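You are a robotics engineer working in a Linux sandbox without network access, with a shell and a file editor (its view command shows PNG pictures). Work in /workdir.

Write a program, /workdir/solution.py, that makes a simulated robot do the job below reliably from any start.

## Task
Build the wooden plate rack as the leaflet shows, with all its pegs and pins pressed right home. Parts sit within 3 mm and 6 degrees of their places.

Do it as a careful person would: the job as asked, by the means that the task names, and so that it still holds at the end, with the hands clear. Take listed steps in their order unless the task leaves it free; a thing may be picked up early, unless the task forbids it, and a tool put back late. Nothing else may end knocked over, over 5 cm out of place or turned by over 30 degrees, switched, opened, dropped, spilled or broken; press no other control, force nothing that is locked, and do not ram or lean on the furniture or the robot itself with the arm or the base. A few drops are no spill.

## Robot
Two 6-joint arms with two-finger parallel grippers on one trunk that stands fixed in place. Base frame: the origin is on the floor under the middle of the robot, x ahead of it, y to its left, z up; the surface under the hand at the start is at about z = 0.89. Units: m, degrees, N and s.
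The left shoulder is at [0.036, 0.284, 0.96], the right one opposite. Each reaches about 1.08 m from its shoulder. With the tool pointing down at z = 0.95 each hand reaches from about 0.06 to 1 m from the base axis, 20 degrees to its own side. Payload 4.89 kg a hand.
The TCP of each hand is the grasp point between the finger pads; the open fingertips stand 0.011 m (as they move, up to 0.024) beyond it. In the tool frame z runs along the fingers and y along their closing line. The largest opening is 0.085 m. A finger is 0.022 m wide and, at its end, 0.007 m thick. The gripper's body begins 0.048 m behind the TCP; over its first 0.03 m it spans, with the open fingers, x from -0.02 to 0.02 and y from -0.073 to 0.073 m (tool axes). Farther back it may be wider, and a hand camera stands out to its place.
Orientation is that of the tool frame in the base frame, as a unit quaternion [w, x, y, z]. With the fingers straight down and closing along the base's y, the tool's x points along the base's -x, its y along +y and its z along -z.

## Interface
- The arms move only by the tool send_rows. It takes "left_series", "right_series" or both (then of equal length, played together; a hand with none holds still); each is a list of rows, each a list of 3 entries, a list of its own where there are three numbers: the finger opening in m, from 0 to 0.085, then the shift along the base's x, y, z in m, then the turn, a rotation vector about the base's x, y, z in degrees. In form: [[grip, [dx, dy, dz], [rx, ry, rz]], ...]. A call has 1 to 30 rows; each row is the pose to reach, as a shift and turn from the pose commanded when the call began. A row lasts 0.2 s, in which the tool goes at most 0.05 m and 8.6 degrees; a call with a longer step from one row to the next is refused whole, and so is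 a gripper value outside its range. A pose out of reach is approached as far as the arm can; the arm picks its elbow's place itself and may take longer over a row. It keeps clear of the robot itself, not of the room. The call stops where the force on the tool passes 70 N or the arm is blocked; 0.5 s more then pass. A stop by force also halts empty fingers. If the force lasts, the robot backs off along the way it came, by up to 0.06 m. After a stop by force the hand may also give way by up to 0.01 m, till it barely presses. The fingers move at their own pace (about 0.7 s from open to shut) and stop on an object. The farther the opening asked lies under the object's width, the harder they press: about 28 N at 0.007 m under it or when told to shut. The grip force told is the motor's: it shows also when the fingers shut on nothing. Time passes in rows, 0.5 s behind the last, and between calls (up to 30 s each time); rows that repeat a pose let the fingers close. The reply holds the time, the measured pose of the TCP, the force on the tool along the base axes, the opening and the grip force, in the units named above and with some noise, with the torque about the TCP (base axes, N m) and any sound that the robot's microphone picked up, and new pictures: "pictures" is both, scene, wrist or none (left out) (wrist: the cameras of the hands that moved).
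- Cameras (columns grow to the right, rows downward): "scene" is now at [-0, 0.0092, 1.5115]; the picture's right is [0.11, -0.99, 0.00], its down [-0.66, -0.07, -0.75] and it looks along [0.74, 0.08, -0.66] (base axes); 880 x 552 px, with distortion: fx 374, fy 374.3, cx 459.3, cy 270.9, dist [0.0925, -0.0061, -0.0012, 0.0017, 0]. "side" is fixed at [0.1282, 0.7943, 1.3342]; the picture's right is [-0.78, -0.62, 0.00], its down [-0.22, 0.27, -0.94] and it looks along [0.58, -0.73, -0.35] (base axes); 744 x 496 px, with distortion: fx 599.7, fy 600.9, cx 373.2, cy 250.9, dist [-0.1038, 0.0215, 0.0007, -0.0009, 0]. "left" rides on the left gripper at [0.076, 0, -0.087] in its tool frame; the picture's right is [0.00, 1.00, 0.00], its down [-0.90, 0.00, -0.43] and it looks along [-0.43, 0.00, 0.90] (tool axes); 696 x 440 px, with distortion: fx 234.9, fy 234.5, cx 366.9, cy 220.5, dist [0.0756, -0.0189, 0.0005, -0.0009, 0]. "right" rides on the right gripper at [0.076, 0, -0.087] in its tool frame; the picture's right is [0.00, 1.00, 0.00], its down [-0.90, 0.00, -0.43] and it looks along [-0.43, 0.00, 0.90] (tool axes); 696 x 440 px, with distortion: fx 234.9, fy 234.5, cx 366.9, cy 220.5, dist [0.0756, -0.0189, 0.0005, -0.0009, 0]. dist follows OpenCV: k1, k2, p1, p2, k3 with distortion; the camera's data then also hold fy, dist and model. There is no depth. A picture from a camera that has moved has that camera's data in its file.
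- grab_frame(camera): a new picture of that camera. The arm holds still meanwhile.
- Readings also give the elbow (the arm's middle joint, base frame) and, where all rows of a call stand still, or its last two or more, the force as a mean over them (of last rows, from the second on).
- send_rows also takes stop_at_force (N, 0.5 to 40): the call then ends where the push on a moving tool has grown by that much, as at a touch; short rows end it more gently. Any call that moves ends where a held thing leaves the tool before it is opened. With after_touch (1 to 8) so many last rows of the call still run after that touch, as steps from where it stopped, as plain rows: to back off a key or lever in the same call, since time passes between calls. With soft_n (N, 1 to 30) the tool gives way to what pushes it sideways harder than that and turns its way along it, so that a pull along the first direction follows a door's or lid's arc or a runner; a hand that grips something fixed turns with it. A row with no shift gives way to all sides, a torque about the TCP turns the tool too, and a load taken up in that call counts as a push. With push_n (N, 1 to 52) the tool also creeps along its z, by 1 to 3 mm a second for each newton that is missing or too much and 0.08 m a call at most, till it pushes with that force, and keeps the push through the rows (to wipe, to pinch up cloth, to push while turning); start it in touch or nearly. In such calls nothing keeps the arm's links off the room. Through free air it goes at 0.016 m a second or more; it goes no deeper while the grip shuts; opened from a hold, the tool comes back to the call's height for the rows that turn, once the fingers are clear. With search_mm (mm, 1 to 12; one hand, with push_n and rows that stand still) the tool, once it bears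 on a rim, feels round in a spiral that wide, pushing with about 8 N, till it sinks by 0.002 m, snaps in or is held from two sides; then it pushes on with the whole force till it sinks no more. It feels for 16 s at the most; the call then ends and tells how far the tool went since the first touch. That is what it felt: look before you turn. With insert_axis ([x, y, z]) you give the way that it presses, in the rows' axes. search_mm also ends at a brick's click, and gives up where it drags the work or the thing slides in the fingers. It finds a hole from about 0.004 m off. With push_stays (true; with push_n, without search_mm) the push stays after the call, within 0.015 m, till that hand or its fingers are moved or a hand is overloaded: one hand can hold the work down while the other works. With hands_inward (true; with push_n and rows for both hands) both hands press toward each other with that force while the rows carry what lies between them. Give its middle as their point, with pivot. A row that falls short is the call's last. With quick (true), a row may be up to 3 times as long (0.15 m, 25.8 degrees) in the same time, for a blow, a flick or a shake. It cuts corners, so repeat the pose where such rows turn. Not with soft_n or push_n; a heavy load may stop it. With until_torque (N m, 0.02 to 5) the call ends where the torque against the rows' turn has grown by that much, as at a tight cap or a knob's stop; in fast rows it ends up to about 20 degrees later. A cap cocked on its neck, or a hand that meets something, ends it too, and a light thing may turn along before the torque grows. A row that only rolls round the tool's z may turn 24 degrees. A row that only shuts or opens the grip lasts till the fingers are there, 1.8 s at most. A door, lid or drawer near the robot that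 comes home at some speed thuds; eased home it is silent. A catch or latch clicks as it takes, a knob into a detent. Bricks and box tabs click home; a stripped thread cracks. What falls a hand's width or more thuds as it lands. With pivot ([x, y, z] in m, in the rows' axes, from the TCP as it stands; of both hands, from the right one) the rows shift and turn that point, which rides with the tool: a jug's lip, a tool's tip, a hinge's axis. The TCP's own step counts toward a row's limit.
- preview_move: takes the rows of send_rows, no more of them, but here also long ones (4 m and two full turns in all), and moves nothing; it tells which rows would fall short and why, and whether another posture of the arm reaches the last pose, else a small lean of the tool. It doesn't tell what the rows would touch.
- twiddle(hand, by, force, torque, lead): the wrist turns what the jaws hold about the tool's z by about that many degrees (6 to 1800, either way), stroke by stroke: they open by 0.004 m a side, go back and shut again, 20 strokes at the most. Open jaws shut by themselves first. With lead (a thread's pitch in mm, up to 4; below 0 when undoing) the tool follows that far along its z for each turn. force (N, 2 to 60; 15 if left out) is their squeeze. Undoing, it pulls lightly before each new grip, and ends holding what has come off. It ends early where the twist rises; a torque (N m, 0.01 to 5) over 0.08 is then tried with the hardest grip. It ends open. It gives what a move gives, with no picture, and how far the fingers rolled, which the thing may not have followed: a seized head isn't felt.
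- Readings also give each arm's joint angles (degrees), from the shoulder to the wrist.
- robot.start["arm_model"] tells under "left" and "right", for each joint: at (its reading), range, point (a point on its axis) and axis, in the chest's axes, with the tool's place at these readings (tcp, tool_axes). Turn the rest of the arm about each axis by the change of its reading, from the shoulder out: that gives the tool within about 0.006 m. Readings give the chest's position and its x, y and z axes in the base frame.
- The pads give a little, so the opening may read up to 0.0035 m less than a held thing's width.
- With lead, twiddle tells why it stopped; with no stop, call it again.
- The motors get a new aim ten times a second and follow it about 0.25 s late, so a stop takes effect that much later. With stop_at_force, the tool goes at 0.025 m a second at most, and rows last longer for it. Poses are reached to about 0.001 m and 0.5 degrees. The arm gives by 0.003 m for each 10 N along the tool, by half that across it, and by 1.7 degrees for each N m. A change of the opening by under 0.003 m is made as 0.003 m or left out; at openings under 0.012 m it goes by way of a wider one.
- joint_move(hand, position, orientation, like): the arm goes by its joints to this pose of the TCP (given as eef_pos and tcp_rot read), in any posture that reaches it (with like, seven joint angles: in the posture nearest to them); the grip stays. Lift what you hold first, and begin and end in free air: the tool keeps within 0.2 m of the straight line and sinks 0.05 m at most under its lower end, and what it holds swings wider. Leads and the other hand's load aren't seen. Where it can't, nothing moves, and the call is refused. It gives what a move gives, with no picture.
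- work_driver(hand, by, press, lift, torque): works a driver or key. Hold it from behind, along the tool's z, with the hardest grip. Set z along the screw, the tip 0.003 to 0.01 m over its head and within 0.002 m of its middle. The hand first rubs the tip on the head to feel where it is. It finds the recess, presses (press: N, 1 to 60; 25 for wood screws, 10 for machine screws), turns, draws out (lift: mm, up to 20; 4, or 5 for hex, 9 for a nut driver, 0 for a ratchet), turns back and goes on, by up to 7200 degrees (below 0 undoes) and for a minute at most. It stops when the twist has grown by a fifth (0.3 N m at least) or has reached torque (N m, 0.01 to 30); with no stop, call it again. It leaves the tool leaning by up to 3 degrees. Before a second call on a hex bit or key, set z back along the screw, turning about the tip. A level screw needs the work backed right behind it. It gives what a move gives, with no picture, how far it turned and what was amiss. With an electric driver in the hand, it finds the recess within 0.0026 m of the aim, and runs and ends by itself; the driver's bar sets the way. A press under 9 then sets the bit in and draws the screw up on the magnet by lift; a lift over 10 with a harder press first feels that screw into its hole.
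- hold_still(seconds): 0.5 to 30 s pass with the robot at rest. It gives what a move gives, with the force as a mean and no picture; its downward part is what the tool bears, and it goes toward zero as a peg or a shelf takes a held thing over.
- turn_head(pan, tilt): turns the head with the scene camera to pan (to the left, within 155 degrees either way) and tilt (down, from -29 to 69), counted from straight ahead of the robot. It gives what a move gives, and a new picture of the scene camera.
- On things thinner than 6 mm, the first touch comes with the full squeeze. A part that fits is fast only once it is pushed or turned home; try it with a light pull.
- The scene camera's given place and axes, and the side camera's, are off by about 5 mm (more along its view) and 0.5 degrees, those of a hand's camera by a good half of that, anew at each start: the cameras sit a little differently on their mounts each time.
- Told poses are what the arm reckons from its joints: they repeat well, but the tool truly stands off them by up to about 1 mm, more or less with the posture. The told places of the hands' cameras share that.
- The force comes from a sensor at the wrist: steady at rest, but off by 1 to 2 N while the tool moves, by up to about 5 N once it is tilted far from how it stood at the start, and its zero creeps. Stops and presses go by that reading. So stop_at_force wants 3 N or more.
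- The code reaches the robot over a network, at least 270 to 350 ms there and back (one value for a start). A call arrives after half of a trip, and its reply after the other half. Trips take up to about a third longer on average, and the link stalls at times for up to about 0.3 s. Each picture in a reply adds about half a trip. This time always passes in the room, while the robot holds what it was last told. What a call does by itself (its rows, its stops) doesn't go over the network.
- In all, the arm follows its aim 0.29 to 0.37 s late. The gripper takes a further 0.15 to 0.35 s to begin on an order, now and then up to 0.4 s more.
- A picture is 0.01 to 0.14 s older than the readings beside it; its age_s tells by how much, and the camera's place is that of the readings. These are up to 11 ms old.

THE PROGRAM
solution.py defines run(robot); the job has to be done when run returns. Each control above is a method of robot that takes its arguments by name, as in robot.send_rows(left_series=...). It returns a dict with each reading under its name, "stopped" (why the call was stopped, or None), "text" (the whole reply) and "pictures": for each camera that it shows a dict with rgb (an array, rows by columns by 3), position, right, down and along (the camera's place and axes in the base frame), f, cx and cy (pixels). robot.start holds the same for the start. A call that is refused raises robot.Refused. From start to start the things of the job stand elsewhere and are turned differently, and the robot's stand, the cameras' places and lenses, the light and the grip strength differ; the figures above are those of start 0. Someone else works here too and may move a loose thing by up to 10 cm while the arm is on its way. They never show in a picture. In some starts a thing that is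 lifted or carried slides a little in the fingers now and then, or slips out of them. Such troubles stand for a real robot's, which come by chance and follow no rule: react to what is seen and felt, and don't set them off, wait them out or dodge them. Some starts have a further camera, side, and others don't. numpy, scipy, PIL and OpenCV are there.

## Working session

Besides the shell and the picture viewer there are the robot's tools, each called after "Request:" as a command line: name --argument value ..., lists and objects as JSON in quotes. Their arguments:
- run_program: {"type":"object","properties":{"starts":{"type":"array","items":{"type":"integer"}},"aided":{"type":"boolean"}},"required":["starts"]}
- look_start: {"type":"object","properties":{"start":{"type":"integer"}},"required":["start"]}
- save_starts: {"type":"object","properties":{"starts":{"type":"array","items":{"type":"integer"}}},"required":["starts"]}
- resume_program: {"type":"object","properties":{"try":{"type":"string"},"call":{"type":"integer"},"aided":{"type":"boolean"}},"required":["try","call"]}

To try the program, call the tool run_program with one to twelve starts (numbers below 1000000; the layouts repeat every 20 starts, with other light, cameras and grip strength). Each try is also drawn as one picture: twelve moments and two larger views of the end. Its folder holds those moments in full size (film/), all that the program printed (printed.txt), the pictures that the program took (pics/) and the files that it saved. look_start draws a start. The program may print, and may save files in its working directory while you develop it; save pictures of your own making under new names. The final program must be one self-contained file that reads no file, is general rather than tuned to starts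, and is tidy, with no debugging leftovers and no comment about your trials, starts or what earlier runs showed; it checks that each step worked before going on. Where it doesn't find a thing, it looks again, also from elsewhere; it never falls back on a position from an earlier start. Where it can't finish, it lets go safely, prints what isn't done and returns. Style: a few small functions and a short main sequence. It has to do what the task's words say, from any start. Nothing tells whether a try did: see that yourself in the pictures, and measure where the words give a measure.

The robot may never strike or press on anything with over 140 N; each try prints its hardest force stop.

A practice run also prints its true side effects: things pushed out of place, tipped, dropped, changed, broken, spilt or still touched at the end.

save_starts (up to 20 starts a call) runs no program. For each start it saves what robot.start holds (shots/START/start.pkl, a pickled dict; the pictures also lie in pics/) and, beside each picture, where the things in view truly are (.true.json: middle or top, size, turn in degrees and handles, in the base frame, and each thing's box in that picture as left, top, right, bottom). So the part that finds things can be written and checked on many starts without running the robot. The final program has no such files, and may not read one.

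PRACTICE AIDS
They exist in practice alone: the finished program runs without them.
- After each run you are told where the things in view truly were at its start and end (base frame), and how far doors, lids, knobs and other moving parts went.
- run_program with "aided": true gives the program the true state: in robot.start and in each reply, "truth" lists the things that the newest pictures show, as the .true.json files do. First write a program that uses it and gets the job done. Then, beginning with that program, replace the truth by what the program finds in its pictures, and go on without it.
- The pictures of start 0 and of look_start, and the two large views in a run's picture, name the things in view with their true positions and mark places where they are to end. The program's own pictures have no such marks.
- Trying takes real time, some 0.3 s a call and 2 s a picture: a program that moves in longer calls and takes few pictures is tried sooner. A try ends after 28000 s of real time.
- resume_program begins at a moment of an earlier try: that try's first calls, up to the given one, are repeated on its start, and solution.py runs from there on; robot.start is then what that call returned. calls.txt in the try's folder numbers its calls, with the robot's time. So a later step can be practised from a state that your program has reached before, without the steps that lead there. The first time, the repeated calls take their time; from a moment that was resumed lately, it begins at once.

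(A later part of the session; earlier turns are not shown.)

View /workdir/v/a.png

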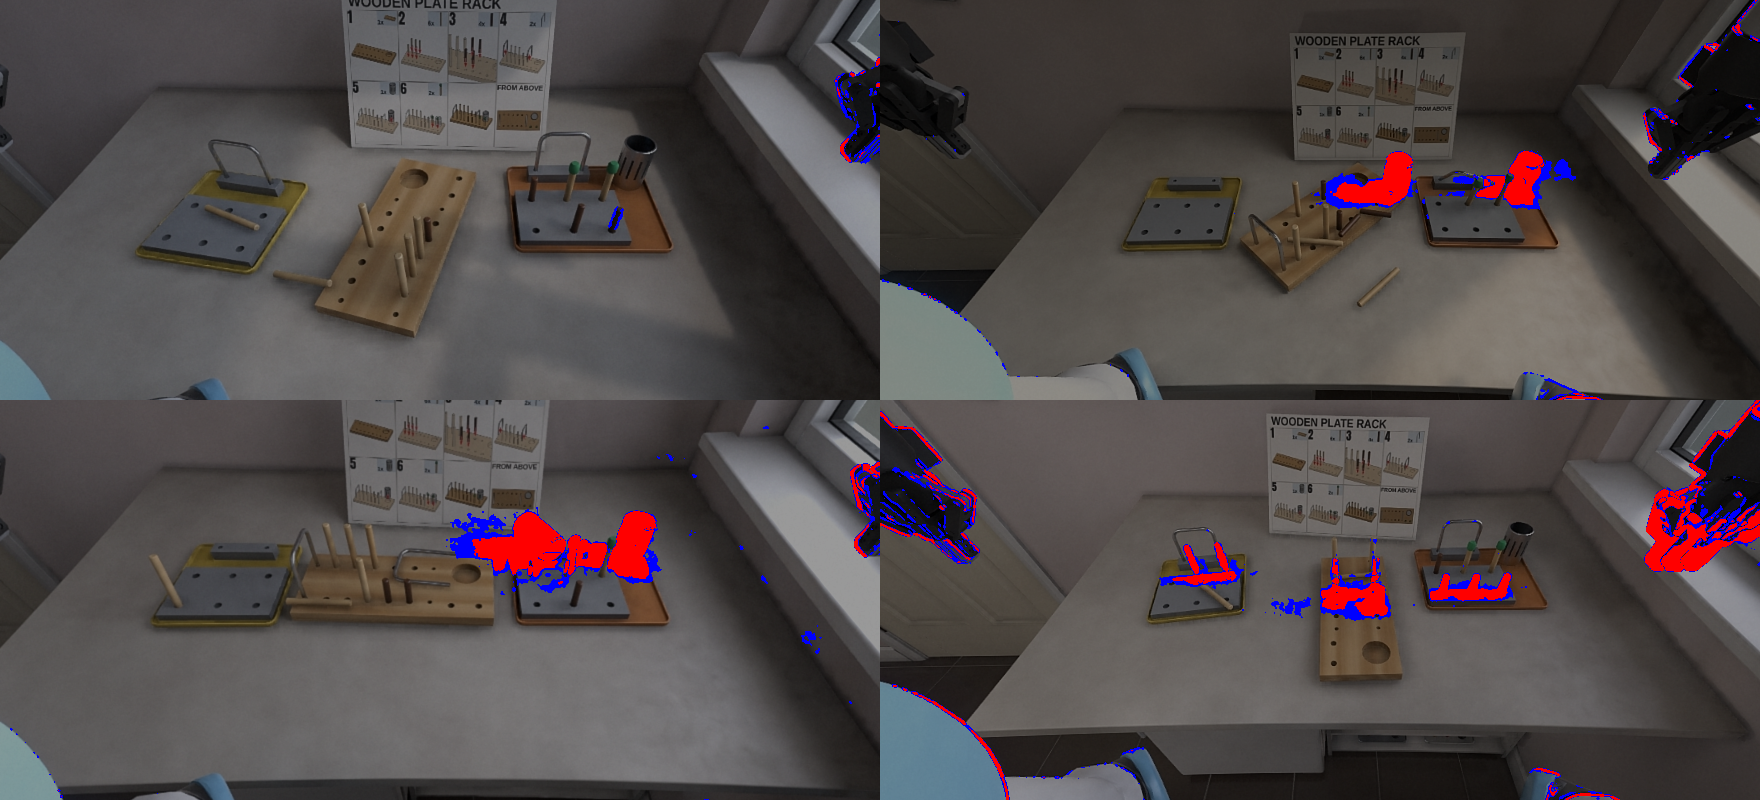

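```bash
cd /workdir && cat build.sh && cat src/0_dev.py && cat src/a_vision.py
```

```text
#!/bin/bash
cd /workdir; cat src/0_dev.py src/a_vision.py src/b_hand.py src/c_job.py > solution.py; python3 -c "import solution"
import pickle as _pk  #DEV
_REC = []  #DEV
TAG = ['']  #DEV
def log(*a): print(*a, file=open('log.txt', 'a'), flush=True)  #DEV
def mm(v): return (np.asarray(v) * 1e3).round(1).tolist()  #DEV
def record(hand, view, reply):  #DEV
    _REC.append(dict(tag=TAG[0], side=hand.side, at=hand.at, axes=hand.axes, opening=hand.opening, mount=hand.mount, position=view.picture['position'], t=hand.time, truth=reply.get('truth')))  #DEV
    _pk.dump(_REC, open('rec.pkl', 'wb'))  #DEV
"""Builds the wooden plate rack in the leaflet's order: long pegs, short pegs, hoops, pot, pins.

Things are found by fitting their known outlines to the edges in the pictures. Each part is gripped
at its top, its lower end is gauged by touch and sight, and it is pushed into its hole and checked.
Lengths are in m, angles in radians; a pose is (x, y, turn) in the base frame.
"""
from collections import namedtuple
from contextlib import suppress

import cv2
import numpy as np
from scipy.ndimage import maximum_filter
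from scipy.optimize import least_squares
from scipy.spatial.transform import Rotation

UP = np.array([0.0, 0.0, 1.0])
TABLE = 0.890
TRAY_FLOOR, BLOCK_TOP, BOARD_TOP = TABLE + 0.004, TABLE + 0.018, TABLE + 0.025
DEPTH = 0.016                                  # of every hole in the board
CLEAR = BOARD_TOP - DEPTH + 0.115 + 0.018      # just above the tallest part
CAMERA_PLACE = np.array([0.076, 0.0, -0.087])  # of a hand's camera, in tool axes
PARK = {"left": (0.40, 0.50, 1.2), "right": (0.38, -0.42, 1.2)}


class Trouble(Exception):
    """A step did not work out."""


# ---------------------------------------------------------------- outlines
# A shape has one row for each bit of edge: place, direction, radius.
# A radius above zero marks the axis of a round rod, whose two outlines depend on the viewer.

def spin(angle):
    c, s = np.cos(angle), np.sin(angle)
    return np.array([[c, -s, 0], [s, c, 0], [0, 0, 1]])


def unit(v):
    return v / np.maximum(np.linalg.norm(v, axis=-1, keepdims=True), 1e-9)


def placed(pose, points):
    """Points of a thing that stands at the pose, in the base frame."""
    return np.asarray(points, float) @ spin(pose[2]).T + [pose[0], pose[1], 0]


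def on(pose, spot):
    """The pose of a spot on a thing that stands at the pose."""
    return placed(pose, [*spot, 0]) + [0, 0, pose[2]]


def apart(a, b):
    """How far two poses differ, counting a turn by what it does 0.15 m out."""
    return np.linalg.norm(a[:2] - b[:2]) + 0.15 * abs(a[2] - b[2])


def bar(a, b, radius=0.0, spacing=0.004):
    a, b = np.array(a, float), np.array(b, float)
    n = max(2, round(np.linalg.norm(b - a) / spacing))
    along = (np.arange(n)[:, None] + 0.5) / n
    return np.c_[a + along * (b - a), np.tile(unit(b - a), (n, 1)), np.full(n, radius)]


def ring(x, y, z, radius, n=16):
    c, s = np.cos(np.arange(n) * 2 * np.pi / n), np.sin(np.arange(n) * 2 * np.pi / n)
    return np.c_[x + radius * c, y + radius * s, np.full(n, z), -s, c, np.zeros((n, 2))]


def rectangle(length, width, z, spacing=0.012):
    corners = [(a * length / 2, b * width / 2, z) for a, b in ((1, 1), (-1, 1), (-1, -1), (1, -1))]
    return np.vstack([bar(corners[i - 1], corners[i], 0, spacing) for i in range(4)])


def shifted(shape, x, y, z=0.0):
    return shape + [x, y, z, 0, 0, 0, 0]


def peg_shape(length, cap=0.0):
    parts = [bar((0, 0, 0.024), (0, 0, length - cap - 0.003), 0.006), ring(0, 0, length, 0.0055, 8)]
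    if cap:
        parts.append(bar((0, 0, length - cap + 0.004), (0, 0, length - 0.005), 0.009, 0.003))
    return np.vstack(parts)


def hoop_shape():
    legs = [bar((0, y, 0.026), (0, y, 0.092), 0.004) for y in (-0.045, 0.045)]
    return np.vstack(legs + [bar((0, -0.026, 0.111), (0, 0.026, 0.111), 0.004)])


def pot_shape():
    return np.vstack([bar((0, 0, 0.021), (0, 0, 0.09), 0.028), ring(0, 0, 0.095, 0.0265, 40)])


# ---------------------------------------------------------------- the kit
# width: across the fingers; bite: how far below its top it is gripped; sway: how far its lower end can
# swing toward a finger; radius: of that end; leg: how far that end is off the middle;
# press: the force that drives it home, 0 for a loose fit.
Kind = namedtuple("Kind", "name shape height width bite sway radius leg press")
LONG_PEG = Kind("long peg", peg_shape(0.115), 0.115, 0.012, 0.014, 0.0006, 0.006, 0, 32)
SHORT_PEG = Kind("short peg", peg_shape(0.07), 0.07, 0.012, 0.014, 0.0006, 0.006, 0, 32)
HOOP = Kind("hoop", hoop_shape(), 0.1145, 0.008, 0.004, 0.006, 0.004, 0.045, 0)
POT = Kind("spoon pot", pot_shape(), 0.095, 0.055, 0.02, 0.0006, 0.028, 0, 0)
PIN = Kind("green-tipped pin", peg_shape(0.104, 0.022), 0.104, 0.018, 0.016, 0.003, 0.006, 0, 32)

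# side: the tray that holds the part, and so the hand for it; spot: on that tray; seat: on the board.
Part = namedtuple("Part", "kind side spot seat")
GRID = [(x, y) for x in (-0.0385, 0.0385) for y in (0.066, 0, -0.066)]
ROWS = [(u, v) for u in (-0.125, -0.087, -0.049, -0.011, 0.027) for v in (-0.045, 0.045)]
HOOP_ROWS = (0.064, -0.162)
RECESS = (0.129, 0.034)
HOOP_SPOT = {"left": (0.114, 0), "right": (0.114, 0.0047)}
TRAY = {"left": (0.036, 0, 0.219, 0.204), "right": (0.036, -0.03, 0.219, 0.264)}  # middle and size


def leaflet(hoop_rows=HOOP_ROWS):
    """All parts in the order of the leaflet; the left hoop goes into the first of the hoop rows."""
    return ([Part(LONG_PEG, "left", spot, seat) for spot, seat in zip(GRID, ROWS)]
            + [Part(SHORT_PEG, "right", spot, seat) for spot, seat in zip(GRID, ROWS[6:])]
            + [Part(HOOP, side, spot, (u, 0)) for (side, spot), u in zip(HOOP_SPOT.items(), hoop_rows)]
            + [Part(POT, "right", (0.1015, -0.13), RECESS)]
            + [Part(PIN, "right", spot, (u, -0.052)) for spot, u in zip(GRID[4:], (0.103, 0.153))])


def grip_yaw(kind, pose):
    """The hand's yaw for a part of this kind on a tray or board at the pose."""
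    return pose[2] + np.pi / 2 * (kind is HOOP)


def bare_place(part):
    """A place on the board near the part's seat where it can be set down and seen."""
    u, v = part.seat
    if part.kind is POT or part.kind is PIN:
        return 0.135, -0.033
    return (u + 0.018, v) if part.kind is HOOP else (u, v - 0.02 * np.sign(v))


def holes(parts):
    """Place and radius of the holes in the board that take these parts."""
    return [(p.seat[0], p.seat[1] + v, p.kind.radius + 0.0005 * (p.kind is POT))
            for p in parts for v in {-p.kind.leg, p.kind.leg}]


def holes_shape(parts):
    return np.vstack([ring(u, v, BOARD_TOP, r, 16 if r < 0.01 else 30) for u, v, r in holes(parts)])


def board_shape(empty, fitted=()):
    """The board with the holes of the parts still to come, and with those that stand in it."""
    return np.vstack([rectangle(0.36, 0.16, BOARD_TOP), holes_shape(empty)]
                     + [shifted(p.kind.shape[::2], *p.seat, BOARD_TOP - DEPTH) for p in fitted])


def tray_shape(side, parts):
    """A tray with its two blocks and with those of the parts that stand in them."""
    x, y, length, width = TRAY[side]
    standing = {p.spot: p.kind for p in parts if p.side == side and p.kind is not POT}
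    return np.vstack([shifted(rectangle(length, width, TABLE + 0.012, 0.03), x, y),
                      shifted(rectangle(0.125, 0.19, BLOCK_TOP), 0.0012, 0),
                      shifted(rectangle(0.028, 0.1205, BOARD_TOP, 0.008), *HOOP_SPOT[side])]
                     + [shifted(kind.shape[::2], *spot, TRAY_FLOOR) for spot, kind in standing.items()]
                     + [ring(*spot, BLOCK_TOP, 0.0063) for spot in GRID if spot not in standing])


def foot_shape(kind, z):
    """The lower end of a held part as its hand's camera sees it, looking along x.

    The pot's second arc is where its slots end. The crosswise bits past the end count against a fit
    where the sides run on.
    """
    x, r = -kind.leg, kind.radius
    arc = np.vstack([ring(x, 0, z + height, r, 80) for height in [0.001] + [0.0285] * (kind is POT)])
    beyond = [bar((x, y - 0.0003, z - d), (x, y + 0.0003, z - d)) for y in (-r, r) for d in (0.008, 0.011, 0.014)]
    return np.vstack([bar((x, 0, z + 0.002), (x, 0, z + 0.025), r, 0.002), arc[arc[:, 0] < x - 0.3 * r], *beyond])


# ---------------------------------------------------------------- seeing

class View:
    """One picture, with the geometry of its camera and maps of its edges."""

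    def __init__(self, picture, mount=np.zeros(6), hidden=()):
        self.picture, self.hidden, self.maps = picture, hidden, {}
        self.remount(mount)

    def remount(self, mount):
        """Corrects the told camera by a shift and a turn in its own axes."""
        axes = np.array([self.picture[k] for k in ("right", "down", "along")], float)
        self.eye = self.picture["position"] + mount[:3] @ axes
        self.axes = Rotation.from_rotvec(mount[3:6]).as_matrix() @ axes

    def pixels(self, points):
        p = self.picture
        k1, k2, p1, p2, k3 = (float(k) for k in p["dist"])
        q = (points - self.eye.astype(points.dtype)) @ self.axes.T.astype(points.dtype)
        depth = np.maximum(q[..., 2], 0.01)
        x, y = q[..., 0] / depth, q[..., 1] / depth
        r2 = np.minimum(x * x + y * y, 4.0)
        radial = 1 + r2 * (k1 + r2 * (k2 + r2 * k3))
        u = x * radial + 2 * p1 * x * y + p2 * (r2 + 2 * x * x)
        v = y * radial + 2 * p2 * x * y + p1 * (r2 + 2 * y * y)
        return u * float(p["f"]) + float(p["cx"]), v * float(p["fy"]) + float(p["cy"])

    def sharp_edges(self):
        """Edge strength times the cosine and sine of twice the edge's angle, at double resolution."""
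        rgb = cv2.resize(self.picture["rgb"].astype(np.float32), None, fx=2, fy=2, interpolation=cv2.INTER_CUBIC)
        level = cv2.blur(rgb.mean(axis=2), (25, 25)) + 25
        mix = np.float32([[0.33, 0.33, 0.33], [1.0, 0, -1.0], [-0.5, 1.0, -0.5]])
        colour = cv2.GaussianBlur(rgb @ mix.T, (0, 0), 1.2)
        gx, gy = (cv2.Sobel(colour, cv2.CV_32F, *d, scale=0.25) / level[..., None] for d in ((1, 0), (0, 1)))
        xx, yy, xy = (gx * gx).sum(2), (gy * gy).sum(2), (gx * gy).sum(2)
        size = np.sqrt(xx + yy) + 1e-6
        gain = 1 / size / (size + 0.15)
        for corners in self.hidden:
            cv2.fillConvexPoly(gain, cv2.convexHull(np.int32(2 * np.column_stack(self.pixels(corners)))), 0)
        return np.dstack([(yy - xx) * gain, -2 * xy * gain])

    def edges(self, blur):
        if blur not in self.maps:
            self.maps[blur] = cv2.GaussianBlur(self.edges(0), (0, 0), 2 * blur) if blur else self.sharp_edges()
        return self.maps[blur]

    def outline(self, shape, pose):
        """The shape's edges as seen from here: points and directions in the base frame."""
        points, ways, radii = placed(pose, shape[:, :3]), shape[:, 3:6] @ spin(pose[2]).T, shape[:, 6:]
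        side, rods = unit(np.cross(ways, points - self.eye)) * radii, radii[:, 0] > 0
        return np.vstack([points + side, (points - side)[rods]]), np.vstack([ways, ways[rods]])

    def support(self, points, ways, blur):
        """From -1 to 1: how well the picture shows an edge running this way at each point."""
        points, ways = points.astype(np.float32), ways.astype(np.float32)
        u, v = self.pixels(points)
        du, dv = np.subtract(self.pixels(points + 0.001 * ways), (u, v))
        found = cv2.remap(self.edges(blur), 2 * u + 0.5, 2 * v + 0.5, cv2.INTER_LINEAR)
        return (found[..., 0] * (du * du - dv * dv) + found[..., 1] * 2 * du * dv) / (du * du + dv * dv + 1e-9)


def peaks(views, shape, pose, reach, turn, step, count=1):
    """The best (pose, score) pairs on a grid round the pose, along its own axes, and the grid's step in turn."""
    xs, ys = (np.arange(-np.ceil(r / step), np.ceil(r / step) + 1) * step for r in np.broadcast_to(reach, 2))
    notch = step / np.linalg.norm(shape[:, :2], axis=1).mean() if turn else 1
    turns = np.arange(-np.ceil(turn / notch), np.ceil(turn / notch) + 1) * notch
    grid = np.stack(np.meshgrid(xs, ys, [0], indexing="ij"), -1)[:, :, 0] @ spin(pose[2]).T
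    shifts = grid.reshape(-1, 1, 3)
    table = np.zeros((len(turns), len(shifts)))
    for view in views:
        distance = np.linalg.norm(view.eye - placed(pose, shape[:, :3].mean(0)))
        blur = round(step * view.picture["f"] / distance) / 2
        for i, angle in enumerate(turns):
            points, ways = view.outline(shape, pose + [0, 0, angle])
            for j in range(0, len(shifts), 2000):
                table[i, j:j + 2000] += view.support(points + shifts[j:j + 2000], ways, blur).mean(1)
    table = table.reshape(len(turns), len(xs), len(ys)) / len(views)
    tops = np.argwhere(table == maximum_filter(table, 5))
    tops = tops[np.argsort(-table[tuple(tops.T)])[:count]]
    return [(pose + grid[j, k] + [0, 0, turns[i]], table[i, j, k]) for i, j, k in tops], notch * (turn > 0)


def refine(views, shape, pose, reach, turn, step, finest=0.0001):
    """The pose near this one where the shape fits the pictures best, from coarse to fine, and its score."""
    while True:
        ((pose, score),), turn = peaks(views, shape, np.array(pose, float), reach, turn, step)
        if step <= finest:
            return pose, score
        reach, step = step, step / 2


def search(views, shape, pose, reach, turn, step=0.006, count=8):
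    """Like refine, over a wide area: follows up several candidates and the pose itself."""
    found, notch = peaks(views, shape[::2], np.array(pose, float), reach, turn, step, count)
    fits = [refine(views, shape, p, step, notch, step / 2, 0.0005) for p, _ in found + [(pose, 0)]]
    return max(fits, key=lambda fit: fit[1])


def hole_sightings(view, board):
    """Rows of a hole's place on the board and the pixel where the picture shows its middle."""
    board, _ = refine([view], board_shape(leaflet()), board, 0.016, 0.06, 0.004, 0.001)
    found = []
    for u, v, radius in holes(leaflet()):
        pose, score = refine([view], ring(0, 0, BOARD_TOP, radius, 24), placed(board, [u, v, 0]), 0.006, 0, 0.002)
        if score > 0.35 and radius < 0.01:
            found.append([u, v, BOARD_TOP, *view.pixels(pose + BOARD_TOP * UP)])
    return np.reshape(found, (-1, 5))


def fit_mount(views, board):
    """How a hand's camera truly sits on its mount, the board's pose, and the error left in pixels."""
    def errors(x):
        for view in views:
            view.remount(x[:6])
        gaps = [np.column_stack(v.pixels(placed(x[6:], s[:, :3]))) - s[:, 3:] for v, s in zip(views, seen)]
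        return np.r_[np.vstack(gaps).ravel(), x[:3] * 50, x[3:6] * 30]

    x = np.r_[np.zeros(6), board]
    for _ in range(2):
        seen = [hole_sightings(view, x[6:]) for view in views]
        if min(len(s) for s in seen) < 6:
            return x[:6], x[6:], np.inf
        x = least_squares(errors, x, loss="soft_l1", f_scale=0.3, x_scale=0.001).x
        left = errors(x)[:-6]
    log('calib', [len(s) for s in seen], mm(x[:3]), np.degrees(x[3:6]).round(2), mm(x[6:8]), np.degrees(x[8]).round(2), np.percentile(abs(left), [50, 90]).round(2))  #DEV
    return x[:6], x[6:], np.percentile(abs(left), 90)
```

```bash
cd /workdir && cat src/b_hand.py && cat src/c_job.py
```

```text
# ---------------------------------------------------------------- moving

def pointing_down(yaw, tilt=(0, 0, 0)):
    """Tool axes with the fingers down and the camera on the near side at yaw 0, then tilted in the base frame."""
    return (Rotation.from_rotvec(tilt) * Rotation.from_euler("ZY", [yaw, np.pi])).as_matrix()


def facing(yaw, near=0.0):
    """Of a yaw and its opposite, the one closer to near."""
    return yaw + np.pi * round((near - yaw) / np.pi)


def fingertip(opening):
    """How far the fingertips stand beyond the TCP."""
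    return 0.0232 - 0.0122 * (opening / 0.085) ** 2.4


def gripper_hulls(opening):
    """Convex pieces that cover the gripper, in tool axes."""
    pad, tip = opening / 2 - 0.0005, fingertip(opening) + 0.002
    finger = [(0.012, pad, tip), (0.012, pad + 0.009, tip), (0.012, pad, tip - 0.04), (0.014, pad + 0.016, tip - 0.03)]
    links = [(0.018, pad + 0.002, tip - 0.045), (0.014, pad + 0.03, tip - 0.045), (0.021, 0.006, -0.075), (0.021, 0.075, -0.075)]
    palm = [(x, y, z) for y in (-0.035, 0.035) for x, z in ((-0.02, -0.06), (0.021, -0.06), (0.038, -0.078), (0, -0.08))]
    sides = [[(a * x, b * y, z) for x, y, z in piece for a in (-1, 1)] for piece in (finger, links) for b in (-1, 1)]
    return np.array(sides + [palm])


class Hand:
    def __init__(self, robot, side):
        self.robot, self.side, self.grip = robot, side, 0.085
        self.mount, self.slack = np.zeros(6), np.zeros(3)
        self.shoulder = np.add(robot.start["arm_model"][side]["point"][0], robot.start["chest position"])
        self.note(robot.start)

    def note(self, reply):
        self.stopped, self.opening = reply["stopped"], reply[self.side + "_gripper_width"]
        self.at, self.force = reply[self.side + "_eef_pos"] + self.slack, reply[self.side + "_ft_force"]
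        self.axes = Rotation.from_quat(np.roll(reply[self.side + "_tcp_rot"], -1)).as_matrix()
        self.yaw = np.arctan2(-self.axes[0, 1], self.axes[1, 1])
        self.time = reply['time_s']  #DEV
        if (self.stopped and 'as was asked' not in self.stopped and 'it sank' not in self.stopped) or 'heard' in reply['text']: log('   note', self.side, (self.stopped or '')[:160] * ('as was asked' not in (self.stopped or '')), [l for l in reply['text'].split('\n') if l.startswith(('heard', 'the '))], mm(self.at), self.opening, reply['time_s'])  #DEV

    def look(self):
        """A view from the hand's camera. The camera is rigid on the gripper, so its place also fixes the tool's."""
        reply = self.robot.grab_frame(camera=self.side)
        picture = reply["pictures"][self.side]
        error = (picture["position"] - self.axes @ CAMERA_PLACE - self.at) * [1, 1, 0]
        self.at, self.slack = self.at + error, self.slack + error
        view = View(picture, self.mount, gripper_hulls(self.opening) @ self.axes.T + self.at)
        record(self, view, reply)  #DEV
        return view

    def holds(self, kind):
        return self.grip == 0 and abs(self.opening - kind.width) < 0.004

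    def room(self, place):
        """How much farther out than this place the hand could go, pointing down."""
        rise = place[2] + 0.242 - self.shoulder[2]
        return np.hypot(np.sqrt(0.817 ** 2 - rise ** 2) + 0.1, 0.138) - np.linalg.norm((place - self.shoulder)[:2])

    def within_reach(self, place):
        place = np.array(place, float)
        return place + min(0, self.room(place) - 0.012) * unit((place - self.shoulder) * [1, 1, 0])

    def send(self, rows, **options):
        """Plays rows of (shift, turn) from the present pose, in as many calls as they need."""
        for i in range(0, len(rows), 30):
            shift, turn = rows[i - 1] if i else (0, np.eye(3))
            series = [[self.grip, (s - shift).tolist(), Rotation.from_matrix(t @ turn.T).as_rotvec(degrees=True).tolist()]
                      for s, t in rows[i:i + 30]]
            self.note(self.robot.send_rows(**{self.side + "_series": series}, **options))
            if self.stopped:
                return

    def move(self, *places, yaw=None, tilt=(0, 0, 0), grip=None, step=0.04, rest=1, **options):
        """Goes through the places in straight lines; with a yaw, it turns on the longest level leg."""
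        self.grip = self.grip if grip is None else grip
        path = np.array([self.at, *(places or [self.at])], float) - self.at
        legs = np.diff(path, axis=0)
        level = np.argmax(np.linalg.norm(legs[:, :2], axis=1) + 0.001 * path[1:, 2])
        turn, lean = 0, np.zeros(3)
        if yaw is not None:
            turn = yaw - self.yaw
            lean = Rotation.from_matrix(spin(-turn) @ pointing_down(yaw, tilt) @ self.axes.T).as_rotvec()
        rows = []
        for i, leg in enumerate(legs):
            n = np.ceil(max(0.1, np.linalg.norm(leg) / step, (i == level) * (abs(turn) + np.linalg.norm(lean)) / 0.14))
            for share in np.arange(1, n + 1) / n:
                done = np.clip(i + share - level, 0, 1)
                rows.append((path[i] + share * leg, spin(done * turn) @ Rotation.from_rotvec(done * lean).as_matrix()))
        self.send(rows + rows[-1:] * rest, **options)
        if self.stopped and "left the tool" in self.stopped:
            self.move(*places[-2:], yaw=yaw, tilt=tilt, step=step, rest=rest, **options)
        elif self.stopped and not options:
            raise Trouble(f"the {self.side} arm was stopped: {self.stopped}")

    def travel(self, place, height=1.07, **options):
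        """Up to the height, across, and down to the place or as near as it reaches."""
        height = max(height, place[2])
        corners = [[*self.at[:2], max(height, self.at[2])], [*place[:2], height], place]
        self.move(*map(self.within_reach, corners), **options)

    def feel(self, place, force, step=0.003):
        """Goes slowly toward the place; tells whether it met that force on the way."""
        self.move(place, step=step, stop_at_force=force)
        return bool(self.stopped)

    def release(self):
        """Takes back the give of the arm after a push, and opens the fingers a little."""
        self.move(self.at + self.force[2] / 2100 * UP)
        self.move(grip=min(0.085, self.opening + 0.016))


# ---------------------------------------------------------------- the job

class Job:
    def __init__(self, robot):
        self.robot = robot
        self.hands = {side: Hand(robot, side) for side in PARK}
        self.todo, self.fitted = leaflet(), []
        self.board, self.trays = None, {}
        self.tip = None      # the lower end of the held part, in tool axes
        self.missed = False  # whether that end has missed its hole

    def park(self, but=None):
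        for hand in self.hands.values():
            if hand is not but and np.linalg.norm(hand.at - PARK[hand.side]) > 0.02:
                hand.travel(PARK[hand.side], 1.15, yaw=0)

    def survey(self):
        """Finds the board and the trays roughly with the head's camera."""
        self.park()
        for pan, tilt in ((0, 47), (-12, 55), (12, 40)):
            scene = [View(self.robot.turn_head(pan=pan, tilt=tilt)["pictures"]["scene"])]
            self.board, score = search(scene, board_shape(self.todo, self.fitted), (0.6, 0.03, 0), 0.3, np.pi, 0.008, 20)
            scores = [score]
            for side, y in (("left", 0.38), ("right", -0.3)):
                self.trays[side], score = search(scene, tray_shape(side, self.todo), (0.6, y, 0), 0.25, 0.6, 0.007)
                scores.append(score)
            log('survey', np.round(scores, 2))  #DEV
            if min(scores) > 0.18:
                return
        raise Trouble("the board or a tray is not to be seen")

    def calibrate(self, hand):
        """Finds how the hand's camera sits on its mount from four views of the board's holes."""
        TAG[0] = 'calib'  #DEV
        self.park(but=hand)
        for _ in range(3):
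            views = []
            for yaw, z in ((-1.3, 1.08), (0, 1.055), (1.3, 1.08), (0, 1.11)):
                hand.travel([*self.board[:2], z], 1.055, yaw=yaw)
                views.append(hand.look())
            self.board, _ = search(views[-1:], board_shape(self.todo), self.board, 0.11, np.pi)
            hand.mount, board, error = fit_mount(views, self.board)
            if error < 0.6:
                self.board = board
                return
            self.survey()
        raise Trouble("the board's holes are not to be seen")

    def share_hoops(self):
        """Gives the right hand the hoop row that it reaches more easily."""
        self.todo = leaflet(sorted(HOOP_ROWS, key=lambda u: self.hands["right"].room(placed(self.board, [u, 0, 1.1]))))

    def track_board(self, hand):
        """Finds the board anew; tells whether it is where it was thought to be."""
        view, before = [hand.look()], self.board
        rough, _ = search(view, board_shape(self.todo, self.fitted), before, 0.11, 0.5)
        self.board, score = refine(view, board_shape(self.todo), rough, 0.002, 0.01, 0.0007)
        log('  board', mm(self.board[:2] - before[:2]), np.degrees(self.board[2] - before[2]).round(2), '%.2f %.2f' % (_, score), 'MOVED' if apart(self.board, before) > 0.005 else '')  #DEV
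        if score < 0.15:
            self.survey()
        return score >= 0.15 and apart(self.board, before) < 0.005

    def shortfall(self, board):
        """By how much the worst seat would lie beyond its hand's easy reach with the board at this pose."""
        return max(0.012 - self.hands[p.side].room(placed(board, [*p.seat, CLEAR + p.kind.height - p.kind.bite]))
                   for p in self.todo)

    def tray_gap(self, board):
        rim, gaps = placed(board, rectangle(0.36, 0.16, 0)[:, :3]), []
        for side, tray in self.trays.items():
            on_tray = ((rim - [*tray[:2], 0]) @ spin(tray[2]))[:, :2]
            gaps.append((abs(on_tray - TRAY[side][:2]) - np.array(TRAY[side][2:]) / 2).max(axis=1).min())
        return min(gaps)

    def board_shift(self):
        """The shortest slide that brings all seats well within reach and keeps the board off the trays."""
        gap = min(0.03, self.tray_gap(self.board)) - 0.002
        shifts = [np.array([x, y, 0]) for x in np.arange(0, -0.25, -0.005) for y in np.arange(-0.15, 0.15, 0.005)]
        for shift in sorted(shifts, key=np.linalg.norm):
            if self.shortfall(self.board + shift) < -0.005 and all(
                    self.tray_gap(self.board + share * shift) > gap for share in (0.25, 0.5, 0.75, 1)):
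                return shift
        raise Trouble("there is no room for the board within reach")

    def draw_board(self):
        """Slides the board nearer with a free hand: by the wall beside its recess, or by the pot once that is in."""
        TAG[0] = 'drag'  #DEV
        handle, span = [RECESS[0], 0.0702, BOARD_TOP - 0.011 + fingertip(0.025)], 0.032
        if any(part.kind is POT for part in self.fitted):
            handle, span = [*RECESS, BOARD_TOP - DEPTH + POT.height - POT.bite], 0.085
        free = [hand for hand in self.hands.values() if not hand.holds(self.todo[0].kind)]
        hand = max(free, key=lambda hand: hand.room(placed(self.board, handle)))
        self.park(but=hand)
        hand.travel(placed(self.board, [*handle[:2], 1.07]), yaw=facing(self.board[2]), grip=span)
        if not self.track_board(hand):
            return
        shift, place = self.board_shift(), placed(self.board, handle)
        if hand.room(place) < 0:
            raise Trouble("the board is out of reach")
        hand.move(place + 0.04 * UP, yaw=facing(self.board[2]), step=0.02)
        if not hand.feel(place, 6):
            hand.move(grip=0.0)
            log('drag', hand.side, mm(shift), 'w', hand.opening)  #DEV
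            if hand.opening > 0.012:
                hand.move(hand.at + shift, step=0.008)
                self.board = self.board + shift
            hand.move(grip=span)
        hand.travel([*self.board[:2], 1.1], yaw=0)
        self.track_board(hand)

    def find(self, hand, part):
        """Looks down on the part until it stays put; gives its pose, with the yaw at which to grip it."""
        kind, shape = part.kind, tray_shape(part.side, self.todo)
        standing, pose = shifted(kind.shape, 0, 0, TRAY_FLOOR), on(self.trays[part.side], part.spot)
        for _ in range(5):
            hand.travel([*pose[:2], 1.08], yaw=grip_yaw(kind, pose), grip=0.06)
            TAG[0] = 'pick ' + kind.name  #DEV
            view, before = [hand.look()], pose
            rough, _ = search(view, shape, self.trays[part.side], 0.11, 0.5)
            self.trays[part.side], score = refine(view, shape, rough, 0.002, 0.01, 0.0007)
            pose = on(self.trays[part.side], part.spot)
            if kind is POT:
                pose, seen = search(view, standing, (*before[:2], pose[2]), 0.12, 0)
            else:
                _, seen = refine(view, standing, pose, 0.002, 0, 0.001)
            log(kind.name, 'tray', mm(pose[:2] - before[:2]), np.degrees(pose[2] - before[2]).round(1), '%.2f' % score, 'part', [0, 0], '%.2f' % seen, 'slack', mm(hand.slack))  #DEV
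            if score < 0.2 or seen < 0.17:
                self.survey()
                pose = on(self.trays[part.side], part.spot)
            elif apart(pose, before) < 0.01:
                return pose
        raise Trouble(f"a {kind.name} is not to be found")

    def pick(self, hand, part):
        """Grips the part at its top and lifts it out; tells whether it is held."""
        kind, pose = part.kind, self.find(hand, part)
        foot = np.array([*pose[:2], TRAY_FLOOR])
        hand.move(foot + (kind.height + 0.03) * UP, yaw=grip_yaw(kind, pose), grip=min(0.085, kind.width + 0.03))
        if not hand.feel(foot + (kind.height - kind.bite) * UP, 6, 0.005):
            hand.move(grip=0.0)
        if not hand.holds(kind):
            hand.release()
            return False
        self.tip, self.missed = (foot - hand.at) @ hand.axes * [1, 0, 1], False
        hand.move(hand.at + 0.025 * UP, step=0.007, rest=0)
        return hand.holds(kind)

    def carry(self, hand, part):
        """Brings the part over a bare place near its seat; tells whether it is still held and the board is there."""
        place = placed(self.board, [*bare_place(part), CLEAR]) + self.tip[2] * UP
        hand.travel(place, yaw=facing(grip_yaw(part.kind, self.board)))
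        TAG[0] = 'over ' + part.kind.name  #DEV
        return self.track_board(hand) and hand.holds(part.kind)

    def aim(self, hand, part, place, height):
        """Holds the part upright with its end at that height over a place on the board; tells whether it got there."""
        yaw = facing(grip_yaw(part.kind, self.board), hand.yaw)
        tilt = -np.arctan2(self.tip[0], self.tip[2]) * (abs(self.tip[0]) > 0.003) * pointing_down(yaw)[:, 1]
        goal = placed(self.board, [*place, BOARD_TOP + height]) - pointing_down(yaw, tilt) @ self.tip
        hand.move([*goal[:2], hand.at[2]], yaw=yaw, tilt=tilt, step=0.006)
        hand.move([*goal[:2], min(hand.at[2], goal[2] + 0.025)], rest=0)
        return not hand.feel(goal, 5, 0.005)

    def sight(self, hand, part):
        """Looks where the part's lower end and its hole are; gives how far that end was from where it was thought."""
        TAG[0] = 'gauge ' + part.kind.name  #DEV
        view = [hand.look()]
        end = hand.at + hand.axes @ self.tip
        near, far = (refine(view, foot_shape(part.kind, end[2]), (*end[:2], hand.yaw), reach, 0, 0.0005)
                     for reach in (0.002, (0.03 if self.missed else 0.007, 0.004)))
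        pose, score = far if far[1] > near[1] + 0.06 else near
        change = np.clip((score - 0.05) / 0.15, 0, 1) * np.array([*(pose - end)[:2], 0])
        self.tip = self.tip + change @ hand.axes
        self.tip[1] = np.clip(self.tip[1], -part.kind.sway, part.kind.sway)
        board, seen = refine(view, holes_shape([part]), self.board, 0.002, 0, 0.0005)
        log('  tip', mm(self.tip), '%.2f %.2f' % (near[1], far[1]), 'far', mm((far[0] - near[0]) @ hand.axes)[:2], 'hole', mm((board - self.board) @ hand.axes)[:2], '%.2f' % seen)  #DEV
        if seen > 0.3:
            self.board = board
        return np.linalg.norm(change)

    def gauge(self, hand, part):
        """Finds how the part sits in the fingers, by sight and by touching the board with it; tells whether it could."""
        for _ in range(3):
            if not self.aim(hand, part, bare_place(part), 0.01):
                hand.move(hand.at + 0.005 * UP)
                break
            if self.sight(hand, part) < 0.003:
                break
        touched = hand.feel(hand.at - 0.03 * UP, 4, 0.002)
        error = BOARD_TOP - (hand.at + hand.axes @ self.tip)[2]
        log('  touch', touched, mm(error), hand.force)  #DEV
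        hand.move(hand.at + 0.01 * UP)
        if not touched or abs(error) > 0.025:
            return False
        self.tip = self.tip + error * UP @ hand.axes
        self.sight(hand, part)
        return hand.holds(part.kind)

    def insert(self, hand, part):
        """Pushes the held part into its hole; tells whether it went in."""
        self.aim(hand, part, part.seat, 0.008)
        mouth = placed(self.board, [*part.seat, BOARD_TOP]) - hand.axes @ self.tip
        hand.move(mouth + 0.004 * UP)
        bears = hand.feel(mouth - (DEPTH + 0.004) * UP, 9 if part.kind.press else 6)
        log('  in', mm(mouth[2] - hand.at[2]), 'xy', mm(hand.at[:2] - mouth[:2]), hand.force, bears)  #DEV
        if (-0.004 if self.missed else 0.0007) < mouth[2] - hand.at[2] < 0.004:
            hand.move(rest=2, push_n=12 if part.kind.press else 8, search_mm=2, insert_axis=[0, 0, -1])
            log('  SEARCH', mm(mouth[2] - hand.at[2]), 'xy', mm(hand.at[:2] - mouth[:2]), hand.force)  #DEV
        if 0.004 < mouth[2] - hand.at[2] < DEPTH - 0.002:
            hand.feel([*hand.at[:2], mouth[2] - DEPTH - 0.006], 15)
        log('  pushed', mm(mouth[2] - hand.at[2]), hand.force)  #DEV
        self.missed = not bears or mouth[2] - hand.at[2] < 0.01
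        return not self.missed

    def press(self, hand, part):
        """Presses on the part's top with the fingertips, and makes sure by its height that it is home."""
        kind, span = part.kind, 0.048 * (part.kind is POT)
        home = placed(self.board, [*part.seat, BOARD_TOP - DEPTH + kind.height + fingertip(span)])
        hand.move([*hand.at[:2], home[2] + 0.022])
        hand.move(home + 0.02 * UP, yaw=hand.yaw, grip=span, rest=4)
        if not hand.feel(home - 0.008 * UP, 4, 0.004):
            raise Trouble(f"a {kind.name} does not stand in its hole")
        touch = hand.at[2] - home[2]  #DEV
        for force in (kind.press, 1.5 * kind.press):
            if force:
                hand.move(rest=8, push_n=force)
            proud = hand.at[2] - home[2]
            log('  press', mm(touch), mm(proud), hand.force)  #DEV
            if proud < (0.002 if force else 0.003):
                return hand.move(home + 0.03 * UP, step=0.01)
        raise Trouble(f"a {kind.name} stands {proud * 1000:.0f} mm proud")

    def fit(self, part):
        """Takes one part from its tray to its seat; a step that fails starts over from how things then are."""
        hand = self.hands[part.side]
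        for _ in range(10):
            if self.shortfall(self.board) > 0.004:
                self.draw_board()
                continue
            self.park(but=hand)
            held = hand.holds(part.kind) or self.pick(hand, part)
            if held and self.carry(hand, part) and self.gauge(hand, part) and self.insert(hand, part):
                hand.release()
                self.press(hand, part)
                return self.fitted.append(self.todo.pop(0))
            log('  RETRY')  #DEV
        raise Trouble(f"a {part.kind.name} does not get into its hole")

    def let_go(self):
        """Stands a held part back on its tray and opens both hands."""
        part = self.todo[0]
        hand = self.hands[part.side]
        if hand.holds(part.kind) and self.tip is not None:
            pose = on(self.trays[part.side], part.spot)
            down = np.array([*pose[:2], TRAY_FLOOR]) - pointing_down(grip_yaw(part.kind, pose)) @ self.tip
            hand.travel(down + 0.04 * UP, 1.15, yaw=grip_yaw(part.kind, pose))
            hand.feel(down, 6)
            if hand.at[2] > down[2] + 0.008:
                hand.move(rest=2, push_n=8, search_mm=3)
        for hand in self.hands.values():
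            hand.release()


def run(robot):
    job = Job(robot)
    try:
        job.survey()
        job.calibrate(job.hands["right"])
        job.calibrate(job.hands["left"])
        job.share_hoops()
        while job.todo:
            job.fit(job.todo[0])
        print("The rack is built.")
    except (Trouble, robot.Refused) as trouble:
        print(f"Stopped, as {trouble}. Not fitted: {', '.join(part.kind.name for part in job.todo)}.")
        with suppress(Trouble, robot.Refused):
            job.let_go()
    with suppress(Trouble, robot.Refused):
        job.park()
```

```bash
cd /workdir && cat src/x_drop.py && cat rv.py && cat st.py && ls runs | tail -40 && ls
```

```text
class Dropper:
    def __init__(self, robot): self.r, self.at, self.start = robot, None, robot.start
    def __getattr__(self, k): return getattr(self.r, k)
    def send_rows(self, **kw):
        for k in ('left_series', 'right_series'):
            if self.at is not None and k in kw and len(kw[k]) > 8:
                for row in kw[k][int(self.at * len(kw[k])):]: row[0] = self.wide
                self.at = None
        return self.r.send_rows(**kw)


def run(robot):
    robot = Dropper(robot)
    rng = np.random.default_rng(int(abs(robot.start['left_eef_pos'][0]) * 1e4))
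    job = Job(robot)
    job.survey(); job.calibrate(job.hands["right"]); job.calibrate(job.hands["left"]); job.share_hoops()
    drops = []
    plan = set(rng.choice(6, 2, replace=False)) | set(6 + rng.choice(4, 2, replace=False)) | {10 + rng.integers(2), 12, 13 + rng.integers(2)}
    for i in range(15):
        part = job.todo[0]; hand = job.hands[part.side]
        try:
            if i not in plan:
                job.fit(part); continue
            while job.shortfall(job.board) > 0.004: job.draw_board()
            job.park(but=hand)
            job.pick(hand, part)
            share = robot.at = rng.uniform(0, 0.9); robot.wide = part.kind.width + 0.012
            job.carry(hand, part)
        except Trouble as t:
            log('TROUBLE', t); hand.release(); job.todo.pop(0); continue
        job.park()
        r = robot.turn_head(pan=0, tilt=47)
        drops.append(dict(i=i, name=part.kind.name, share=share, scene=r['pictures']['scene'], truth=r.get('truth'), board=job.board, trays=dict(job.trays), todo=[tuple(p[1:]) + (p.kind.name,) for p in job.todo], fitted=[tuple(p[1:]) + (p.kind.name,) for p in job.fitted]))
        _pk.dump(drops, open('drops.pkl', 'wb'))
        job.todo.pop(0)
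    for hand in job.hands.values():
        job.park(but=hand); TAG[0] = 'sweep'
        s = 1 if hand.side == 'left' else -1
        for x, y in ((0.42, 0.35), (0.62, 0.35), (0.62, 0.1), (0.42, 0.1)):
            hand.travel([x, y * s + 0.03, 1.14], 1.14, yaw=0, grip=0.085); hand.look()
    job.park()
import pickle,glob,numpy as np,cv2
from dev import load,save
import solution as S
def recs(run):
    R=pickle.load(open(f'runs/{run}/rec.pkl','rb'))
    fs=sorted((f for f in glob.glob(f'runs/{run}/pics/*.png') if ('left' in f or 'right' in f) and '/000_' not in f), key=lambda f:int(f.split('/')[-1].split('_')[0]))
    out=[];j=0
    for r in R:
        while True:
            import json
            c=json.load(open(fs[j][:-4]+'.json'))
            j+=1
            if np.allclose(c['position'],r['position'],atol=2e-4): break
        r['file']=fs[j-1]; out.append(r)
    return out
def view(r,mount=None):
    return S.View(load(r['file'][:-4]), r['mount'] if mount is None else mount,[h@r['axes'].T+r['at'] for h in S.gripper_hulls(r['opening'])])
def draw(v,items,scale=2,rot=True,crop=None):
    im=cv2.resize(v.picture['rgb'],None,fx=scale,fy=scale,interpolation=cv2.INTER_CUBIC)
    for shape,pose,col in items:
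        p,w=v.outline(shape,np.array(pose,float)); u,vv=v.pixels(p)
        for a,b in zip(u,vv): cv2.circle(im,(int((a+.5)*scale),int((b+.5)*scale)),1,col,-1)
    if rot: im=np.ascontiguousarray(im[::-1,::-1])
    if crop: im=im[crop[0]:crop[1],crop[2]:crop[3]]
    return im
import sys,re,glob,numpy as np
for f in sorted(sum([glob.glob(f'runs/{a}*/log.txt') for a in sys.argv[1:]],[])):
    L=open(f).read().split('\n'); out=[]
    def nums(l): return [float(x) for x in re.findall(r'-?\d+\.?\d*',l)]
    g=lambda k:[nums(l) for l in L if l.startswith(k)]
    tip=np.array([n[:10] for n in g('  tip')]); pr=np.array([n[:2] for n in g('  press')]); to=np.array([n[0] for n in g('  touch')])
    bd=np.array([n[:5] for n in g('  board')])
    tr=np.array([nums(l)[:7] for l in L if ' tray ' in l and 'part' in l])
    print(f[5:-8],'sv',[n for n in g('survey')],'cal',[n[-1] for n in g('calib')][1::2],'srch',len(g('  SEARCH')),'retry',len(g('  RETRY')),'moved',sum('MOVED' in l for l in L),'drag',len(g('drag')),'snap',sum('snap' in l for l in L),'thud',sum('thud' in l for l in L),
      '\n    tip|x|<%.1f |y|<%.1f sc>%.2f far+%.2f hole<%.1f >%.2f'%(abs(tip[:,0]).max(),abs(tip[:,1]).max(),tip[:,3].min(),(tip[:,4]-tip[:,3]).max(),abs(tip[:,7:9]).max(),tip[:,9].min()),'touch %.1f..%.1f'%(to.min(),to.max()),'proud %.1f..%.1f'%(pr[:,1].min(),pr[:,1].max()),'board>%.2f %.2f'%(bd[:,3].min(),bd[:,4].min()),'tray>%.2f part>%.2f'%(tr[:,3].min(),tr[:,6].min()))
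007_start8
007_start9
008_start11
008_start12
008_start13
008_start14
008_start15
008_start16
008_start17
008_start18
008_start19
009_start8
010_start15
010_start17
010_start4
010_start8
011_start24
011_start28
011_start35
011_start37
012_start40
012_start41
012_start42
012_start43
012_start45
012_start46
012_start47
012_start49
013_start50
013_start51
013_start52
013_start53
013_start54
013_start56
013_start58
013_start59
014_start1
014_start15
014_start3
014_start9
ba.py
build.sh
dev.py
keep_v2.py
keep_v3.py
keep_v4.py
keep_v5.py
keep_v6.py
mot.py
old
pics
runs
rv.py
sheet.py
shots
slips.py
solution.py
src
st.py
start0
t1.py
t10.py
t11.py
t12.py
t13.py
t2.py
t3.py
t4.py
t5.py
t6.py
t7.py
t8.py
t9.py
v
```

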